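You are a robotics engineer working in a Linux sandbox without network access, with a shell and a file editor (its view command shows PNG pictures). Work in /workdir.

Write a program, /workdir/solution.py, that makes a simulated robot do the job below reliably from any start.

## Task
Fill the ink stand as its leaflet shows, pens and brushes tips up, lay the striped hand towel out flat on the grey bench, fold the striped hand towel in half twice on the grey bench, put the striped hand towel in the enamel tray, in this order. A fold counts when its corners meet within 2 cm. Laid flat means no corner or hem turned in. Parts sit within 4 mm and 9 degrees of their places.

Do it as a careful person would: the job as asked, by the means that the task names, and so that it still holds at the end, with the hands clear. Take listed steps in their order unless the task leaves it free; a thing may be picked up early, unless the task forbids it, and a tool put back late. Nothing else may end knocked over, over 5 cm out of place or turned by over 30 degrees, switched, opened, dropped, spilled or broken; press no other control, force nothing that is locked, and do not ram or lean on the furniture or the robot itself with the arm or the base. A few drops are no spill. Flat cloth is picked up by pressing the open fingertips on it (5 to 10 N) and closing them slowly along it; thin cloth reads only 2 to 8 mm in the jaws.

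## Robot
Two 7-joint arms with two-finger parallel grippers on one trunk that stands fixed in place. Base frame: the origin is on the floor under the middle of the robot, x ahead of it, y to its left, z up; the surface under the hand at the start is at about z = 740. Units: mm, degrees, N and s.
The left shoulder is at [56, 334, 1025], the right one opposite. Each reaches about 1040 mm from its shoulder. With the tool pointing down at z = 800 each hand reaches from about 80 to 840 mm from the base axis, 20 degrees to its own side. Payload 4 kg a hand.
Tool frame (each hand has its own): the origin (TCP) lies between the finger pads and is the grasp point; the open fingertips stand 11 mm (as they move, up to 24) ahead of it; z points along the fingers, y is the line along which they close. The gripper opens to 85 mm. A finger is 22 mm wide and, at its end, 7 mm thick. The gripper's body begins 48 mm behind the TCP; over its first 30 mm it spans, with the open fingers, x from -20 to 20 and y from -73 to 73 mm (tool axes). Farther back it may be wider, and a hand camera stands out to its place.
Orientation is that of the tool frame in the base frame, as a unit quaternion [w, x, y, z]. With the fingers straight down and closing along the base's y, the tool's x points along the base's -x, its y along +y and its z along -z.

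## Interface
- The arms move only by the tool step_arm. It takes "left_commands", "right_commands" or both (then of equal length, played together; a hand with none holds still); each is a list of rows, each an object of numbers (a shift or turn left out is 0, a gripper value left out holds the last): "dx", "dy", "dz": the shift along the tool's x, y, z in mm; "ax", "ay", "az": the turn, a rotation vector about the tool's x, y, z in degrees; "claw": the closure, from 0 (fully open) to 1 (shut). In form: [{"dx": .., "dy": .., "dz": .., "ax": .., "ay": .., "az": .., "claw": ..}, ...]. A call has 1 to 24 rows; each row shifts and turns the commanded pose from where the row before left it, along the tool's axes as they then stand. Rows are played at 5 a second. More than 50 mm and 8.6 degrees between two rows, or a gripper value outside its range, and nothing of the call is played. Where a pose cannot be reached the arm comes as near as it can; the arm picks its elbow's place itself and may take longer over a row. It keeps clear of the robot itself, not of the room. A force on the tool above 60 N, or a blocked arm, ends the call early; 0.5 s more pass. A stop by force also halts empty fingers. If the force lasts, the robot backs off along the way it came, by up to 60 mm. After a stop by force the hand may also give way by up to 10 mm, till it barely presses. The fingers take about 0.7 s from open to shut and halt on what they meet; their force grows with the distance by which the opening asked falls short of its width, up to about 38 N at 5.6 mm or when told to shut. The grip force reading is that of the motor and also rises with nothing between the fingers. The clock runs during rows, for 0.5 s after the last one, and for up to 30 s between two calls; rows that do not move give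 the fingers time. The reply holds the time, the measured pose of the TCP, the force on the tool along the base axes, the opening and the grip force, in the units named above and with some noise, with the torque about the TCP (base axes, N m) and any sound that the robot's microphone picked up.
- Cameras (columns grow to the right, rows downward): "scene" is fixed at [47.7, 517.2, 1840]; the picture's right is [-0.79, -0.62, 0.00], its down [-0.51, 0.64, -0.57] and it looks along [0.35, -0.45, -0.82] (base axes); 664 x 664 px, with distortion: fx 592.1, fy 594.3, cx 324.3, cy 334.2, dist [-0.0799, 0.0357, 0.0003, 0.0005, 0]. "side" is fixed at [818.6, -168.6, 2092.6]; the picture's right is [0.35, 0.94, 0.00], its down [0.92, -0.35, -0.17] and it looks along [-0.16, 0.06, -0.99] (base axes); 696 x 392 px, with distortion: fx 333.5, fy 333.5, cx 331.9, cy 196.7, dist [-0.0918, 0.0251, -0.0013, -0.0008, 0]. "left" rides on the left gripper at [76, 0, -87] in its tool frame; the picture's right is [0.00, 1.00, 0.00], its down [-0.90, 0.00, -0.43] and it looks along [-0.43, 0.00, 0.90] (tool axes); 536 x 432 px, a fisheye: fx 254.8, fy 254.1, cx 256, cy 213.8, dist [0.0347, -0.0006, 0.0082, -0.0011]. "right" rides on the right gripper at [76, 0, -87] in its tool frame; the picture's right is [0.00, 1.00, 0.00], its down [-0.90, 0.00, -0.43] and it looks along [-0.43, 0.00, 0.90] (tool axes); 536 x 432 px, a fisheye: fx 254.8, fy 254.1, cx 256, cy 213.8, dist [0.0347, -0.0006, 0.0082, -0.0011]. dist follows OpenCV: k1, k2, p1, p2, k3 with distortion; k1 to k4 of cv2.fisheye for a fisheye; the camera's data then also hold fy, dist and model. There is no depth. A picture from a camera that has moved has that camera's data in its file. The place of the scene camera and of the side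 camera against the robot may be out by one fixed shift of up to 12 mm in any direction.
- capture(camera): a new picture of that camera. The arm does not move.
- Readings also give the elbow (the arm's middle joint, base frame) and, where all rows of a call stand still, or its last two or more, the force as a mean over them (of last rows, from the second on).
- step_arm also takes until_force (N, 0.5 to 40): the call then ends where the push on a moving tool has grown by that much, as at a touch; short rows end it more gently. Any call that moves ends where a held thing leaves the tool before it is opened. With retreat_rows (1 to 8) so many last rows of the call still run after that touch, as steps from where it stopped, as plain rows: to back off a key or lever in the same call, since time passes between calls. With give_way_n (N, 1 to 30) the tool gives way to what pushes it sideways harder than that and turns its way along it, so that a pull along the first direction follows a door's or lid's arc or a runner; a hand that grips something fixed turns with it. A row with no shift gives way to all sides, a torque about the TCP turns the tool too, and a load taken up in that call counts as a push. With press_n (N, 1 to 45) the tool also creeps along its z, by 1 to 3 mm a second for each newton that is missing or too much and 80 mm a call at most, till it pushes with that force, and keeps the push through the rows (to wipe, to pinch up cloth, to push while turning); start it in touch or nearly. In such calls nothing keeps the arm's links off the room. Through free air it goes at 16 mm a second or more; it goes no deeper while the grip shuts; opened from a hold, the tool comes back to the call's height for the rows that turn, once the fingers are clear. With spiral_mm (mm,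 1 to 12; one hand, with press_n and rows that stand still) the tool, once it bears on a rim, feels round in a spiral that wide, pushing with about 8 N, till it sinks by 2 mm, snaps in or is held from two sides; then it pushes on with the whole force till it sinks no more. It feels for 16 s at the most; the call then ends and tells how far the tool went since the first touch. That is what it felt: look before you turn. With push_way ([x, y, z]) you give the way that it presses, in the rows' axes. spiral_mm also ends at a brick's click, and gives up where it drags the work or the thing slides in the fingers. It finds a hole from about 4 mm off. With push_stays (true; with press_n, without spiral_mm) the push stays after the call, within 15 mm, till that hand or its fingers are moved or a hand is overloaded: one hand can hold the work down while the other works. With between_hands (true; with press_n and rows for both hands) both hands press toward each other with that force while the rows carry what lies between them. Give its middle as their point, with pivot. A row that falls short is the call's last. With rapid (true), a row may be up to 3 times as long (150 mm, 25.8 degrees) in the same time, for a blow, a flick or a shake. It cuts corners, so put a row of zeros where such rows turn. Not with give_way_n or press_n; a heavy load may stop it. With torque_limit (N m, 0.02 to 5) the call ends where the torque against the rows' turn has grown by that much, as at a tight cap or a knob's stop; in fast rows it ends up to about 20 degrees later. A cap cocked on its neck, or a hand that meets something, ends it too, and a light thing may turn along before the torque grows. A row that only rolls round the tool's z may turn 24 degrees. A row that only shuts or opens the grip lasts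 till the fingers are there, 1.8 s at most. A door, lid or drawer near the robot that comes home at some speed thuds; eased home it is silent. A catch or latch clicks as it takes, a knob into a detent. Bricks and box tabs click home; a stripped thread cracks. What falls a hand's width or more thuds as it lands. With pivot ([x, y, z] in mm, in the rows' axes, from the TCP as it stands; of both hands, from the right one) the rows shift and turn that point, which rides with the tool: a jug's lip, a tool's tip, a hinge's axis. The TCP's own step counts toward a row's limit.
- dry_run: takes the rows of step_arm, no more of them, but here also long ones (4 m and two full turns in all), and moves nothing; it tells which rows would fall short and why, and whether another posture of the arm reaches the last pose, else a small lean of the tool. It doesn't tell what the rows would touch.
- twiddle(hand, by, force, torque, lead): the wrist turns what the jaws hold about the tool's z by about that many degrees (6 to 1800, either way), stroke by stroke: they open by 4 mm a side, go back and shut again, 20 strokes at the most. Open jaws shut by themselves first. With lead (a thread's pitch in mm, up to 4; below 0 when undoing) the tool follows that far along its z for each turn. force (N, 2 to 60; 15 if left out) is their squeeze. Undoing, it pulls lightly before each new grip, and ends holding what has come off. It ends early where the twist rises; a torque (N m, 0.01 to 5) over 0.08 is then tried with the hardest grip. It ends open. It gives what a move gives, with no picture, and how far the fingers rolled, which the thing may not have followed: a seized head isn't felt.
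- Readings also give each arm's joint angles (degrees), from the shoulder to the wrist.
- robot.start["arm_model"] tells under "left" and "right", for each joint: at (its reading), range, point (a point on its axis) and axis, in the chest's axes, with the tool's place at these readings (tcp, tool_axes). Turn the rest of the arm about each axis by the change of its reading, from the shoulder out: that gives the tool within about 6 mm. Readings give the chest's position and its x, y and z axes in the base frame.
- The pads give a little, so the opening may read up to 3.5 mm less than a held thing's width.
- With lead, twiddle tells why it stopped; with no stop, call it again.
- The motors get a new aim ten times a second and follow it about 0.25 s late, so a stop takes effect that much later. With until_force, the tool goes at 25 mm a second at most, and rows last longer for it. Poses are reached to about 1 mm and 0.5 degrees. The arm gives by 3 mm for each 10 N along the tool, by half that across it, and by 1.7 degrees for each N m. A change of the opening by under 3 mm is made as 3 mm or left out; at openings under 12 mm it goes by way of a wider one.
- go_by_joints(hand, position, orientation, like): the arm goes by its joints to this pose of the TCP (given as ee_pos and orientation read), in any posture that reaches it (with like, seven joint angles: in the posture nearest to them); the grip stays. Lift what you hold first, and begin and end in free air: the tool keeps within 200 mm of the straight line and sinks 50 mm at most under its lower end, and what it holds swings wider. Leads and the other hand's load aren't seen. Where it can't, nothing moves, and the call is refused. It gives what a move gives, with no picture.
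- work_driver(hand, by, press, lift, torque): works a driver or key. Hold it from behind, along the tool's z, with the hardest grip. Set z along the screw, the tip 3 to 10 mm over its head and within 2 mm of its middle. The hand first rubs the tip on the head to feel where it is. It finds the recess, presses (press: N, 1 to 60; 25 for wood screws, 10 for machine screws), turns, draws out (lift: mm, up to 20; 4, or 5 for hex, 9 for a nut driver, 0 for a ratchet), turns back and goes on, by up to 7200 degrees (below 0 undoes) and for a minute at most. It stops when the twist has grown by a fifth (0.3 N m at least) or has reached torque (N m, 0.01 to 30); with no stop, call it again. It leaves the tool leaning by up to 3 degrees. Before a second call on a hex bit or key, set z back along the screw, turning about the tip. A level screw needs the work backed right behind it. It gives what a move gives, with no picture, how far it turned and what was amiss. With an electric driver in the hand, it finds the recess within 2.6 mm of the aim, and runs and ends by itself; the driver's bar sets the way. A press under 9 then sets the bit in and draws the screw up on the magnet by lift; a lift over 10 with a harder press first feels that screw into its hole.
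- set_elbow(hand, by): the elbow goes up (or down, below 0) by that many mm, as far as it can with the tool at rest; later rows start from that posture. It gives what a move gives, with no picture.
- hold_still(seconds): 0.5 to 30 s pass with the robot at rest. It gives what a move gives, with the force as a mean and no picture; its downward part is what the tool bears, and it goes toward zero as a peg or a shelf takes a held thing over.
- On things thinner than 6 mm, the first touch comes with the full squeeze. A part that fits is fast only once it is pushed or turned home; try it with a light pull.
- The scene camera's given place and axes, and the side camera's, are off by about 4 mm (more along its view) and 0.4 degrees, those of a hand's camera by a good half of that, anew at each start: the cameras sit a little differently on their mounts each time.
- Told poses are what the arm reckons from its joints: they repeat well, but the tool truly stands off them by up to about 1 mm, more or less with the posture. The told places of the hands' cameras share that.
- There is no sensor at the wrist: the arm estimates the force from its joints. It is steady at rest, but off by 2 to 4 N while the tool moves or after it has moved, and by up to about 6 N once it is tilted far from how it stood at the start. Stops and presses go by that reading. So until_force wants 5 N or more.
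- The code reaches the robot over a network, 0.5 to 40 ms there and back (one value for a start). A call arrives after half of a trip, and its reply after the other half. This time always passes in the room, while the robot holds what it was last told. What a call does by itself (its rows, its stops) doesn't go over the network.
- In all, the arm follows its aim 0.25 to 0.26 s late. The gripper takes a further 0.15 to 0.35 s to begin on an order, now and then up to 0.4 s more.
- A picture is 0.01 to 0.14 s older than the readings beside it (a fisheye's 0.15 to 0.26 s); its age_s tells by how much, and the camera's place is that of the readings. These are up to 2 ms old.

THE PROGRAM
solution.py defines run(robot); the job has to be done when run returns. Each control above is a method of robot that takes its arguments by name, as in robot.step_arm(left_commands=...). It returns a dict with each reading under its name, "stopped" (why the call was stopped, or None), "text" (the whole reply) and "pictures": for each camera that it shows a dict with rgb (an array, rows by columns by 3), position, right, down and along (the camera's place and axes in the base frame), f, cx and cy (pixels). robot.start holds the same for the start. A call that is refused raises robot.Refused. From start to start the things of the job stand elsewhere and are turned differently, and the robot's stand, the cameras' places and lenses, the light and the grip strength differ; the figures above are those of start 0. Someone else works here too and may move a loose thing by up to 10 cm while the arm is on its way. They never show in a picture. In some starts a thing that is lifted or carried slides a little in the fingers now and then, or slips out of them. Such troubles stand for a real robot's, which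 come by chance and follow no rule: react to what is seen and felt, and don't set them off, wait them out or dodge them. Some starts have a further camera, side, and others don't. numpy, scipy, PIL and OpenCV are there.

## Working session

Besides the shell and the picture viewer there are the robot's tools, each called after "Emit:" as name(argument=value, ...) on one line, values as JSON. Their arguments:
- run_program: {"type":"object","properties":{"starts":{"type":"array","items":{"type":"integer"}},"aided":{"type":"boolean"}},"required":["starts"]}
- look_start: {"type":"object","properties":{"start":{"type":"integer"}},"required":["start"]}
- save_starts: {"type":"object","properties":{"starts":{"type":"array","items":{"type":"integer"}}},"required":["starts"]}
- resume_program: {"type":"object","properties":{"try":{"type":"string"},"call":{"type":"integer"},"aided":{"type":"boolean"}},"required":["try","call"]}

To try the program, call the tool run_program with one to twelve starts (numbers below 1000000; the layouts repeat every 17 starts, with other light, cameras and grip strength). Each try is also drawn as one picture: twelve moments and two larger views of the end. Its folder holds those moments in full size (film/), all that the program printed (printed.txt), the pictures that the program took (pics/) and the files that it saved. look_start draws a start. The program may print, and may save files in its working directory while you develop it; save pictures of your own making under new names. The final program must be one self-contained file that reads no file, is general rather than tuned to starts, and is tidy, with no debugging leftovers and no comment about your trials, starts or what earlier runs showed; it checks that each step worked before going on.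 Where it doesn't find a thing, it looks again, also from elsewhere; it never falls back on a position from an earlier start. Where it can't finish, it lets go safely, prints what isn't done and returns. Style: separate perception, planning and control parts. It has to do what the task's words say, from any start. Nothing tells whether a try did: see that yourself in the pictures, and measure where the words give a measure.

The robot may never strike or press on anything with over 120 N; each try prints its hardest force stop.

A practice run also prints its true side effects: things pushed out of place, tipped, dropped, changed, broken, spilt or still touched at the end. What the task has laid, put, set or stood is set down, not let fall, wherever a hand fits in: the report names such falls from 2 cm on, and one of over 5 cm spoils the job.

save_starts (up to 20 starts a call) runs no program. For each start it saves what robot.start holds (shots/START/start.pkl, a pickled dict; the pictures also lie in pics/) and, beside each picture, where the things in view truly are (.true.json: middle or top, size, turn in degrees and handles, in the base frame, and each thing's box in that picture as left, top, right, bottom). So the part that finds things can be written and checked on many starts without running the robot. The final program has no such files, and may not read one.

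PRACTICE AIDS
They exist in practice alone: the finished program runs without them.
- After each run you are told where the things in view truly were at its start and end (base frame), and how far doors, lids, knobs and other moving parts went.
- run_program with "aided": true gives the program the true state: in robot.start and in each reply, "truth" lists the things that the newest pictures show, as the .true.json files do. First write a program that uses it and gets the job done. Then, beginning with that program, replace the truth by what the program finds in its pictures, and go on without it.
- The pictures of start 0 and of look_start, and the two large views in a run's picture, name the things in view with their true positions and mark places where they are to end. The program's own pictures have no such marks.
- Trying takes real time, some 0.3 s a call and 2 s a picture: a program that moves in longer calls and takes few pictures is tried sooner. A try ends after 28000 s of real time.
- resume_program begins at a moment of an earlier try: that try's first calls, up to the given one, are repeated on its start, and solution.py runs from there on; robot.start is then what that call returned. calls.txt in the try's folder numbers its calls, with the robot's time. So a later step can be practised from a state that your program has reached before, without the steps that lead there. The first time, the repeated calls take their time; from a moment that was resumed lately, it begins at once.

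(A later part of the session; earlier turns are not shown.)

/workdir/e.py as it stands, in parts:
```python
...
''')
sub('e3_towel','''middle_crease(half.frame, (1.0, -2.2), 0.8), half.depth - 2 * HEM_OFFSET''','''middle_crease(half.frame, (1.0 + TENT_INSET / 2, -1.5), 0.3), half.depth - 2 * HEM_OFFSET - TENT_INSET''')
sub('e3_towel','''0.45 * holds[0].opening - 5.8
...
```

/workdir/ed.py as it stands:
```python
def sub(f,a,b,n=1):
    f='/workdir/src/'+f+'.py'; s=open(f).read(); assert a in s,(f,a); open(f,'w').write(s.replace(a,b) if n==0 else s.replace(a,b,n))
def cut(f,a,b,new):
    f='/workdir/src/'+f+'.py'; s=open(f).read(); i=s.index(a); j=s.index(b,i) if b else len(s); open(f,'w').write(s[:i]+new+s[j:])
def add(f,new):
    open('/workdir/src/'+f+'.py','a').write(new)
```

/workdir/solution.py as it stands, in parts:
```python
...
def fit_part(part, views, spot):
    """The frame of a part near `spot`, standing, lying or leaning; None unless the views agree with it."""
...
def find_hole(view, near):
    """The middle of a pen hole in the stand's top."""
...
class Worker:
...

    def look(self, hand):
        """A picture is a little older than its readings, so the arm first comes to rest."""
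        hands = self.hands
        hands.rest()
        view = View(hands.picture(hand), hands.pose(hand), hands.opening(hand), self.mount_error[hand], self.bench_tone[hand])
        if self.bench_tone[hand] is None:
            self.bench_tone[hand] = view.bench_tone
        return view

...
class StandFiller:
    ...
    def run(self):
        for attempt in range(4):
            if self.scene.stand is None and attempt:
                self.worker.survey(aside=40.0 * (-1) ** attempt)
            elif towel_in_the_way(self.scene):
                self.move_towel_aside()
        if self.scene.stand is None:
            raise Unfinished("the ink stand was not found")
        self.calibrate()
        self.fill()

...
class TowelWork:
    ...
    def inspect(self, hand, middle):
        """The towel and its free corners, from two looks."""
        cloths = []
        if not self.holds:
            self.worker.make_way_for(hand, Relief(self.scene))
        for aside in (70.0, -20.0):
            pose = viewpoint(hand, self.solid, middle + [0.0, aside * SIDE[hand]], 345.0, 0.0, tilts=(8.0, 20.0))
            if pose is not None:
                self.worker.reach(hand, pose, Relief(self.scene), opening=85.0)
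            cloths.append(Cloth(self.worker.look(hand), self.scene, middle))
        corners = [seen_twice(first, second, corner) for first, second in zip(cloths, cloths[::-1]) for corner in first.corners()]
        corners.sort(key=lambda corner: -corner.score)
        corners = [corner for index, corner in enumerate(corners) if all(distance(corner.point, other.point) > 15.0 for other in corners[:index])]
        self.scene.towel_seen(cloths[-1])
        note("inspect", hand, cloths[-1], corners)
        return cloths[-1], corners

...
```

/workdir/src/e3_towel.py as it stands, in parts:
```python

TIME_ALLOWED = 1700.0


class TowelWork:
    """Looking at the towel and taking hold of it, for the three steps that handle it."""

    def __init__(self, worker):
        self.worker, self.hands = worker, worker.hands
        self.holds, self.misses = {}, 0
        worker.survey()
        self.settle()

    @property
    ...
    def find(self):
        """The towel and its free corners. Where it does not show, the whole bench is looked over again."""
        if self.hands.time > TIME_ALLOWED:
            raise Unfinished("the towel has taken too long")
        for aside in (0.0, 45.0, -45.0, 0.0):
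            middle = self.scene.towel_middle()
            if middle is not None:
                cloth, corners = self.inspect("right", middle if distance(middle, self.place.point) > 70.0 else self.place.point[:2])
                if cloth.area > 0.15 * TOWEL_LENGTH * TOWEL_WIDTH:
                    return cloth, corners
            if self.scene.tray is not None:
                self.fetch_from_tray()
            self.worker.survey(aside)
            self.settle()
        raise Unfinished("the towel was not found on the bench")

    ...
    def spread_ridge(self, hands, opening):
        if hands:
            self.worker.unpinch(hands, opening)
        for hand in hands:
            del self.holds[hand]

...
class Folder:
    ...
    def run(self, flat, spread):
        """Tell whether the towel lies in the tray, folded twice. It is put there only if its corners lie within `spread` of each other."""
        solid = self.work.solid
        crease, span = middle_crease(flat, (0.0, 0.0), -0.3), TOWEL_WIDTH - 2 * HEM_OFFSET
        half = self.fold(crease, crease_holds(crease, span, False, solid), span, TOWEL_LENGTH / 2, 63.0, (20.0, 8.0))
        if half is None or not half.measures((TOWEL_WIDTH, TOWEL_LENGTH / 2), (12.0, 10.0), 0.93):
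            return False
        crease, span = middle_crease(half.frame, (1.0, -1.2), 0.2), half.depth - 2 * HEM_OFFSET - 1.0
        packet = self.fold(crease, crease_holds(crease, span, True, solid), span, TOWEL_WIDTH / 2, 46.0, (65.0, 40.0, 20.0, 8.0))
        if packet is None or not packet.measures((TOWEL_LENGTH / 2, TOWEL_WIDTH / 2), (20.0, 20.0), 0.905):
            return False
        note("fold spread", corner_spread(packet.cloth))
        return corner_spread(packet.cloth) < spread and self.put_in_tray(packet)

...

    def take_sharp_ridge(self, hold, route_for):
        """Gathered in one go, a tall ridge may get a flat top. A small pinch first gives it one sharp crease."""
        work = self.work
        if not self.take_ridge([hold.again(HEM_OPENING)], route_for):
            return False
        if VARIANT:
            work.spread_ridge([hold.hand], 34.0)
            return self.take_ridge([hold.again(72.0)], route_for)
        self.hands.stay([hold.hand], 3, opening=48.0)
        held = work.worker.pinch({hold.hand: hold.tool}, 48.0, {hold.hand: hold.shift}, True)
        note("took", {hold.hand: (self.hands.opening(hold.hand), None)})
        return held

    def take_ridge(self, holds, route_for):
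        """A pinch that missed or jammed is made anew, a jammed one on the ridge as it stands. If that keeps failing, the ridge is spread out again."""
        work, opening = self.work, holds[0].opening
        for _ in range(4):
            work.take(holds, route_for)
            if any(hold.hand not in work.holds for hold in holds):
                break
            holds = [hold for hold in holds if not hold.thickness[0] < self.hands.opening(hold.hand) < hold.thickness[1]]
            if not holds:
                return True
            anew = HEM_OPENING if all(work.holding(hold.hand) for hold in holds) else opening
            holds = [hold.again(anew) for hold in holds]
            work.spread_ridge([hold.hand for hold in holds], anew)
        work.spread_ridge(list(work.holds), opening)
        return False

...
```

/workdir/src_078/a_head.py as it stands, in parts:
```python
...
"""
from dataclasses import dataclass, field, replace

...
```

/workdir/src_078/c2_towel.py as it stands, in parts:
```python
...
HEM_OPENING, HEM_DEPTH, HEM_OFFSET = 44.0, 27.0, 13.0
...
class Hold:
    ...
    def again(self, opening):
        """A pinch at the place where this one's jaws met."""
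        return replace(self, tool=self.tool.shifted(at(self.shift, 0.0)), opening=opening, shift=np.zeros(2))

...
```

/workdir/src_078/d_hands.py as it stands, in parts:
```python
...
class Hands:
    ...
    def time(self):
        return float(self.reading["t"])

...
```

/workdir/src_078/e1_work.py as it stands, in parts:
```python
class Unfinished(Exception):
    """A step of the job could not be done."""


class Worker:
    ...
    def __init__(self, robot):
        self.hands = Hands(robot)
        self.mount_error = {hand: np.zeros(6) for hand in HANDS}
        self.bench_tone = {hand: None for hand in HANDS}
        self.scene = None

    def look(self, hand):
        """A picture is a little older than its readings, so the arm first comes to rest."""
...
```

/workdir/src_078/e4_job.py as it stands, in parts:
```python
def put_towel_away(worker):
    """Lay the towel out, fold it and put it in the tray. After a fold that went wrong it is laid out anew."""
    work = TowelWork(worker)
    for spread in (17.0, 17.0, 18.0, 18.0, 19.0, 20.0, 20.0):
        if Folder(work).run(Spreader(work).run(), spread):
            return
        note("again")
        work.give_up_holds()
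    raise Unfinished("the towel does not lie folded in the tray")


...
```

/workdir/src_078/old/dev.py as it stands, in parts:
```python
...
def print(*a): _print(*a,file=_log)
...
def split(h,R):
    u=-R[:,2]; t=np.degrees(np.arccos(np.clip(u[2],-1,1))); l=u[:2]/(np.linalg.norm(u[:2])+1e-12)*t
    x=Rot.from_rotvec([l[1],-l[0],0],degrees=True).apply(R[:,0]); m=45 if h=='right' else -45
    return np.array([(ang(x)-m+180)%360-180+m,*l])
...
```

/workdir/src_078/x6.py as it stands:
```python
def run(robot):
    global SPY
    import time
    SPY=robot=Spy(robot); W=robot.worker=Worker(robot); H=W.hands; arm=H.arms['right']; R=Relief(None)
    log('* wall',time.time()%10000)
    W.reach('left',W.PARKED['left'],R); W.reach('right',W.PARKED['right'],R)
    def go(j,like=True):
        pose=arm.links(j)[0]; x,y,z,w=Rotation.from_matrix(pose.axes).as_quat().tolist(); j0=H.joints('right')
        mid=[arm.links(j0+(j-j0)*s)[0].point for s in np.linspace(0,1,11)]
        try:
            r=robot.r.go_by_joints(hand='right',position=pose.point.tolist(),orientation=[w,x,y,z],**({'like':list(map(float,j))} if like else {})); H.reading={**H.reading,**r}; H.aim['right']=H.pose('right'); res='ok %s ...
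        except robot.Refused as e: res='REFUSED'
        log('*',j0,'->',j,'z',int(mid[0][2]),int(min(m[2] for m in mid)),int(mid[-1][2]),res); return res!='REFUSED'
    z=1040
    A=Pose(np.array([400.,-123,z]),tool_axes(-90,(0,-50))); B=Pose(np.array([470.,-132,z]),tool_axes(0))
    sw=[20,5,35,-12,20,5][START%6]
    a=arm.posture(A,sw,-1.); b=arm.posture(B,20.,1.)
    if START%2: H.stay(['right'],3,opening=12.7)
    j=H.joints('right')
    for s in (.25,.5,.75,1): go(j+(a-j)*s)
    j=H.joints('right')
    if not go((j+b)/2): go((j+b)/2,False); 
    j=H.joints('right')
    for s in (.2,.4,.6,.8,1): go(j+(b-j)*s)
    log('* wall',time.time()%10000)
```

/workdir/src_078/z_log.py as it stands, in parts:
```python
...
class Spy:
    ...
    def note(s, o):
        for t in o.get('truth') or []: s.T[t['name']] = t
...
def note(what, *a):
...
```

```bash
cd /workdir; python3 - <<'E'
from ed import *
cut('e3_towel','    def take_sharp_ridge(','    def take_ridge(','''    def take_sharp_ridge(self, hold, route_for):
        """Gathered in one go, a tall ridge may get a flat top. A small pinch, mostly spread out again, first gives it one sharp crease."""
        if not self.take_ridge([hold.again(HEM_OPENING)], route_for):
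            return False
        self.work.spread_ridge([hold.hand], HEM_OPENING - 10.0)
        return self.take_ridge([hold.again(hold.opening - 6.0)], route_for)

''')
sub('e3_towel','(20.0, 20.0), 0.905)','(20.0, 20.0), 0.915)')
sub('e3_towel','\nTIME_ALLOWED = 1700.0\n\n\nclass TowelWork','\nclass TowelWork')
sub('e3_towel','if self.hands.time > TIME_ALLOWED:','if time.time() > self.worker.deadline:')
sub('e1_work','class Unfinished(Exception):','SECONDS_ALLOWED = 4750.0\n\n\nclass Unfinished(Exception):')
sub('e1_work','        self.scene = None\n','        self.scene = None\n        self.deadline = time.time() + SECONDS_ALLOWED\n')
sub('a_head','from dataclasses import','import time\nfrom dataclasses import')
sub('e4_job','(17.0, 17.0, 18.0, 18.0, 19.0, 20.0, 20.0)','np.linspace(19.5, 23.0, 8)')
sub('e4_job','        note("again")\n','        print("The towel did not come out well and is laid out anew.")\n')
E
rm -rf src_notes; cp -r src src_notes
python3 - <<'E'
import re,glob
for f in glob.glob('src/[a-e][0-9_]*.py'):
    L=open(f).read().split('\n'); out=[l for l in L if not re.match(r'\s*(if .*: )?note\(',l)]
    if len(out)!=len(L): open(f,'w').write('\n'.join(out)); print(f,len(L)-len(out))
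E
grep -n "note\b\|fit_part.miss\|find_hole.score\|VARIANT\|\.time\b" src/[a-e][0-9_]*.py; grep -n -B6 -A4 "fit_part.miss\|find_hole.score" src/b2_things.py; grep -n -B1 -A3 "def time" src/d_hands.py; cat mk.sh
```

```text
src/e2_stand.py 13
src/e3_towel.py 15
src/e1_work.py 1
src/b2_things.py:388:    fit_part.miss = contrast
src/b2_things.py:432:    find_hole.score = score.max()
src/e1_work.py:19:        self.deadline = time.time() + SECONDS_ALLOWED
src/e3_towel.py:23:        if time.time() > self.worker.deadline:
382-    rough = sorted((slide_outline(shape, start, views[0], shades[0], 21.0) for start in starts), key=lambda fit: -fit[0])
383-    contrast, pose = max((settle_outline(shape, start, views, shades, True) for _, start in rough[:3]), key=lambda fit: fit[0])
384-    if len(views) > 1 and contrast < 0.6:
385-        more, leaning = settle_outline(shape, pose, views, shades, False)
386-        if more > contrast + 0.07 and abs(tilt_of(leaning) - tilt_of(pose)) > 7.0:
387-            contrast, pose = more, leaning
388:    fit_part.miss = contrast
389-    if contrast < 0.36:
390-        return None
391-    return pen_tip_first(views[0], pose) if shape is PEN else pose
392-
--
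426-    """The middle of a pen hole in the stand's top."""
427-    plan = Plan.around([view], near, 19.0, STAND_TOP, 0.25)
428-    radius = np.hypot(*(np.indices((73, 73)) - 36.0)) * plan.cell
429-    hollow, rim = (radius > 3.5) & (radius < 6.0), (radius > 7.0) & (radius < 9.0)
430-    kernel = (rim / rim.sum() - hollow / hollow.sum()).astype(np.float32)
431-    score = cv2.filter2D(plan.tones[..., 0], -1, kernel) * plan.near(near, 8.0)
432:    find_hole.score = score.max()
433-    return at(plan.xy.reshape(-1, 2)[score.argmax()], STAND_TOP) if score.max() > 0.08 else None
434-
435-
16-    @property
17:    def time(self):
18-        return float(self.reading["t"])
19-
20-    def pose(self, hand):
#!/bin/bash
cd /workdir; o="src/a_head.py $(ls src/[bc][0-9]*.py) src/d_hands.py $(ls src/e[0-9]*.py)"; for f in "$@"; do o="$o src/$f.py"; done; cat $o > solution.py; python3 -m py_compile solution.py
```

```bash
cd /workdir; python3 - <<'E'
from ed import *
sub('b2_things','    fit_part.miss = contrast\n','')
sub('b2_things','    find_hole.score = score.max()\n','')
sub('d_hands','''    @property
    def time(self):
        return float(self.reading["t"])

''','')
E
./mk.sh; python3 sig.py; python3 k11.py; python3 -m pyflakes solution.py 2>&1 | head; python3 -c "import solution; print('ok')"; grep -n "open(\|pickle\|imwrite\|print(" solution.py; diff src_notes/e2_stand.py src/e2_stand.py | grep '^[<>]' | cut -c1-110;  sed -n 1,110p src/d_hands.py; tail -32 solution.py; cp solution.py final_080.py
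```

```text
SIG 1564 scene.spots.values()
SIG 1987 routes.values()
SIG 1075 found.values()
SIG 1958 paths.values()
SIG 1993 paths.values()
SIG 1088 found.values()
unused defs []
unused consts []
odd attrs ['Refused', 'capture', 'fun', 'go_by_joints', 'hold_still', 'step_arm', 'time', 'x']
python3.13: No module named pyflakes
ok
407:def footprint(frame, size):
773:            mask |= plan.inside(footprint(self.board, self.board_size + 4.0)) & ~coloured(plan, "stripe") & (plan.tones[..., 2] < -0.15)
775:            mask |= plan.inside(footprint(self.tray, TRAY_SIZE + 14.0))
798:        self.towel = self.plan.inside(footprint(place, (200.0, 260.0)))
905:            other |= plan.inside(footprint(scene.tray, TRAY_SIZE + 16.0))
907:            other |= plan.inside(footprint(scene.stand, STAND_SIZE + 2.0))
1141:    outside = stripes & ~cloth.plan.inside(footprint(tray, TRAY_SIZE))
1313:            add(plan.inside(footprint(scene.board, scene.board_size)), BOARD_TOP)
1315:            floor = plan.inside(footprint(scene.tray, TRAY_SIZE - 30.0))
1317:            add(plan.inside(footprint(scene.tray, TRAY_SIZE + 6.0)) & ~floor, TRAY_TOP)
1319:            add(plan.inside(footprint(scene.stand, STAND_SIZE + 4.0)), STAND_TOP)
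1323:                    add(plan.inside(footprint(seat, (32.0, 32.0))), SEAT_Z + 39.0)
1550:    reach |= plan.inside(footprint(scene.stand, STAND_SIZE + 8.0))
1563:        cloth &= ~plan.inside(footprint(scene.stand, STAND_SIZE + 50.0))
1586:        taken |= relief.plan.inside(footprint(lane, (90.0, 110.0)))
2451:        spots = cloth.plan.xy[cloth.stripes() & cloth.plan.inside(footprint(tray, TRAY_SIZE - 90.0))]
2589:        outline, wanted = (footprint(each, (TOWEL_WIDTH, TOWEL_LENGTH)) for each in (frame, work.place))
2690:        if not self.trails_open() or not work.carry(lambda hold: edge_route(hold, work.edge, span)[-1:]):
2703:    def trails_open(self):
2858:        print("The towel did not come out well and is laid out anew.")
2875:        print(f"Stopped, {trouble}. Not done: " + "; ".join(name for name, _ in steps) + ".")
<             note("calibrate", stand, error, agreeing)
<             note("examine", part, frame)
<             note("plan", part, grip and grip.hand, then)
<         if grip.part.shape is PEN: note("end", grip.part, grip.end_seen, end)
<             note("seated", part)
<         note("touch", grip.part, landed - seated.point[2])
<             note("spiral", grip.part, hands.pose(hand).point[2] - seated.point[2])
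<         note("touch", part, STAND_TOP - grip.part_in(hands.pose(hand)).point[2])
<         note("sight", part, foot is not None and foot - grip.part_in(view.tool).point, hole is not None and 
<         note("touch", part, "over")
<         note("touch", part, on_rim.point[2] - hands.pose(hand).point[2])
<                 note("spiral", part, on_rim.point[2] - hands.pose(hand).point[2])
<                 note("not seated", part)
# --------------------------------------------------------------------------------------
# Control: the arms
# --------------------------------------------------------------------------------------

class Hands:
    """Plays paths of tool poses on the arms and keeps track of the commanded poses."""

    ROWS_PER_CALL = 24

    def __init__(self, robot):
        self.robot = robot
        self.reading = robot.start
        self.arms = {hand: Arm(robot.start, hand) for hand in HANDS}
        self.aim = {hand: self.pose(hand) for hand in HANDS}

    def pose(self, hand):
        w, x, y, z = self.reading[hand + "_orientation"]
        return Pose(np.array(self.reading[hand + "_ee_pos"], float), Rotation.from_quat([x, y, z, w]).as_matrix())

    def joints(self, hand):
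        return np.array(self.reading[hand + "_joint angles"], float)

    def opening(self, hand):
        return float(self.reading[hand + "_gripper_width"])

    def grip_force(self, hand):
        return float(self.reading[hand + "_grasp_force"])

    def picture(self, camera):
        return self.robot.capture(camera=camera)["pictures"][camera]

    def rest(self, seconds=0.5):
        self.reading = {**self.reading, **self.robot.hold_still(seconds=seconds)}

    def forget_press(self, hands):
        """After a press the commanded pose is not known; in free air it is the measured one."""
        for hand in hands:
            self.aim[hand] = Pose(self.pose(hand).point, self.aim[hand].axes)

    def swing(self, hand, goal, joints):
        """Go by the joints into a posture, in as many parts as keep each near a straight line; tell whether it got there."""
        arm, first = self.arms[hand], self.joints(hand)
        bulge = np.linalg.norm(arm.links((first + joints) / 2)[0].point - (self.aim[hand].point + goal.point) / 2)
        parts = 1 + int(np.sqrt(bulge / 95.0))
        for part in range(1, parts + 1):
            like = first + (joints - first) * part / parts
            pose = goal if part == parts else arm.links(like)[0]
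            x, y, z, w = Rotation.from_matrix(pose.axes).as_quat().tolist()
            try:
                reply = self.robot.go_by_joints(hand=hand, position=pose.point.tolist(), orientation=[w, x, y, z], like=like.tolist())
            except self.robot.Refused:
                return False
            self.reading = {**self.reading, **reply}
            self.aim[hand] = self.pose(hand)
            if reply["stopped"]:
                return False
        return True

    def play(self, paths, openings=None, **options):
        """Play one pose per row for each hand in `paths`; return why it stopped, or None."""
        length = len(next(iter(paths.values())))
        for first in range(0, length, self.ROWS_PER_CALL):
            commands = {}
            for hand, path in paths.items():
                rows = []
                for index in range(first, min(length, first + self.ROWS_PER_CALL)):
                    last, pose = self.aim[hand], path[index]
                    swing = Rotation.from_matrix(last.axes.T @ pose.axes).as_rotvec(degrees=True)
                    row = dict(zip(("dx", "dy", "dz", "ax", "ay", "az"), map(float, [*last.local(pose.point), *swing])))
                    if openings is not None:
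                        row["claw"] = float(np.clip(1.0 - openings[index] / 85.0, 0.0, 1.0))
                    rows.append(row)
                    self.aim[hand] = pose
                commands[hand + "_commands"] = rows
            self.reading = self.robot.step_arm(**commands, **options)
            stopped = self.reading["stopped"] or ("out of reach" if "out of reach" in self.reading["text"] else None)
            for hand in paths:
                if stopped:
                    self.aim[hand] = self.pose(hand)
                elif "press_n" in options:
                    self.aim[hand] = Pose(self.pose(hand).point, self.aim[hand].axes)
            if stopped:
                return stopped
        return None

    def follow(self, routes, step=45.0, opening=None, **options):
        """Go through waypoints in straight lines; the hands pass theirs at the same time."""
        paths = {hand: [] for hand in routes}
        last = dict(self.aim)
        for waypoints in zip(*routes.values()):
            goals = dict(zip(routes, waypoints))
            rows = max(rows_needed(hand, last[hand], goals[hand], step) for hand in routes)
            for hand in routes:
                paths[hand] += line_of(hand, last[hand], goals[hand], rows)
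            last.update(goals)
        length = len(next(iter(paths.values())))
        return self.play(paths, None if opening is None else [opening] * length, **options)

    def move(self, hand, *waypoints, **options):
        return self.follow({hand: waypoints}, **options)

    def stay(self, hands, rows, opening=None, **options):
        paths = {hand: [self.aim[hand]] * rows for hand in hands}
        return self.play(paths, None if opening is None else [opening] * rows, **options)


        hands, openings = self.hands, np.linspace(16.0, 30.0, 3)
        poses = [tool.shifted(tool.axes[:, 1] * (width - 10.0) / 2) for width in openings]
        hands.play({"right": poses}, openings)
        hands.move("right", poses[-1].shifted(UP * 60.0), step=20.0)
        self.work.holds.clear()


def put_towel_away(worker):
    """Lay the towel out, fold it and put it in the tray. After a fold that went wrong it is laid out anew."""
    work = TowelWork(worker)
    for spread in np.linspace(19.5, 23.0, 8):
        if Folder(work).run(Spreader(work).run(), spread):
            return
        print("The towel did not come out well and is laid out anew.")
        work.give_up_holds()
    raise Unfinished("the towel does not lie folded in the tray")


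def run(robot):
    worker = Worker(robot)
    filler = StandFiller(worker)
    steps = [("fill the ink stand", filler.run),
             ("lay out the towel, fold it twice and put it in the tray", lambda: put_towel_away(worker)),
             ("see that the ink stand is still filled", filler.fill)]
    try:
        worker.survey()
        while steps:
            steps[0][1]()
            del steps[0]
    except (Unfinished, robot.Refused) as trouble:
        print(f"Stopped, {trouble}. Not done: " + "; ".join(name for name, _ in steps) + ".")
    worker.stand_back()
```

```bash
cd /workdir; cat > edit80.py <<'E'
from ed import *
sub('e3_towel','''        if time.time() > self.worker.deadline:
            raise Unfinished("the towel has taken too long")
''','')
sub('e3_towel','''        cloths = []
        if not self.holds:''','''        self.worker.mind_time()
        cloths = []
        if not self.holds:''')
sub('e2_stand','''        for attempt in range(4):
            if attempt == 2 and''','''        for attempt in range(4):
            self.worker.mind_time()
            if attempt == 2 and''')
sub('e1_work','''    def look(self, hand):''','''    def mind_time(self):
        if time.time() > self.deadline:
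            raise Unfinished("the time is up")

    def look(self, hand):''')
sub('e1_work','4750.0','4950.0')
E
python3 edit80.py; ./mk.sh; python3 sig.py | grep -v values; python3 k11.py; python3 -c "import solution; print('ok')"; grep -n "mind_time" solution.py; cp solution.py final_080.py
```

```text
unused defs []
unused consts []
odd attrs ['Refused', 'capture', 'fun', 'go_by_joints', 'hold_still', 'step_arm', 'time', 'x']
ok
2024:    def mind_time(self):
2251:            self.worker.mind_time()
2463:        self.worker.mind_time()
```

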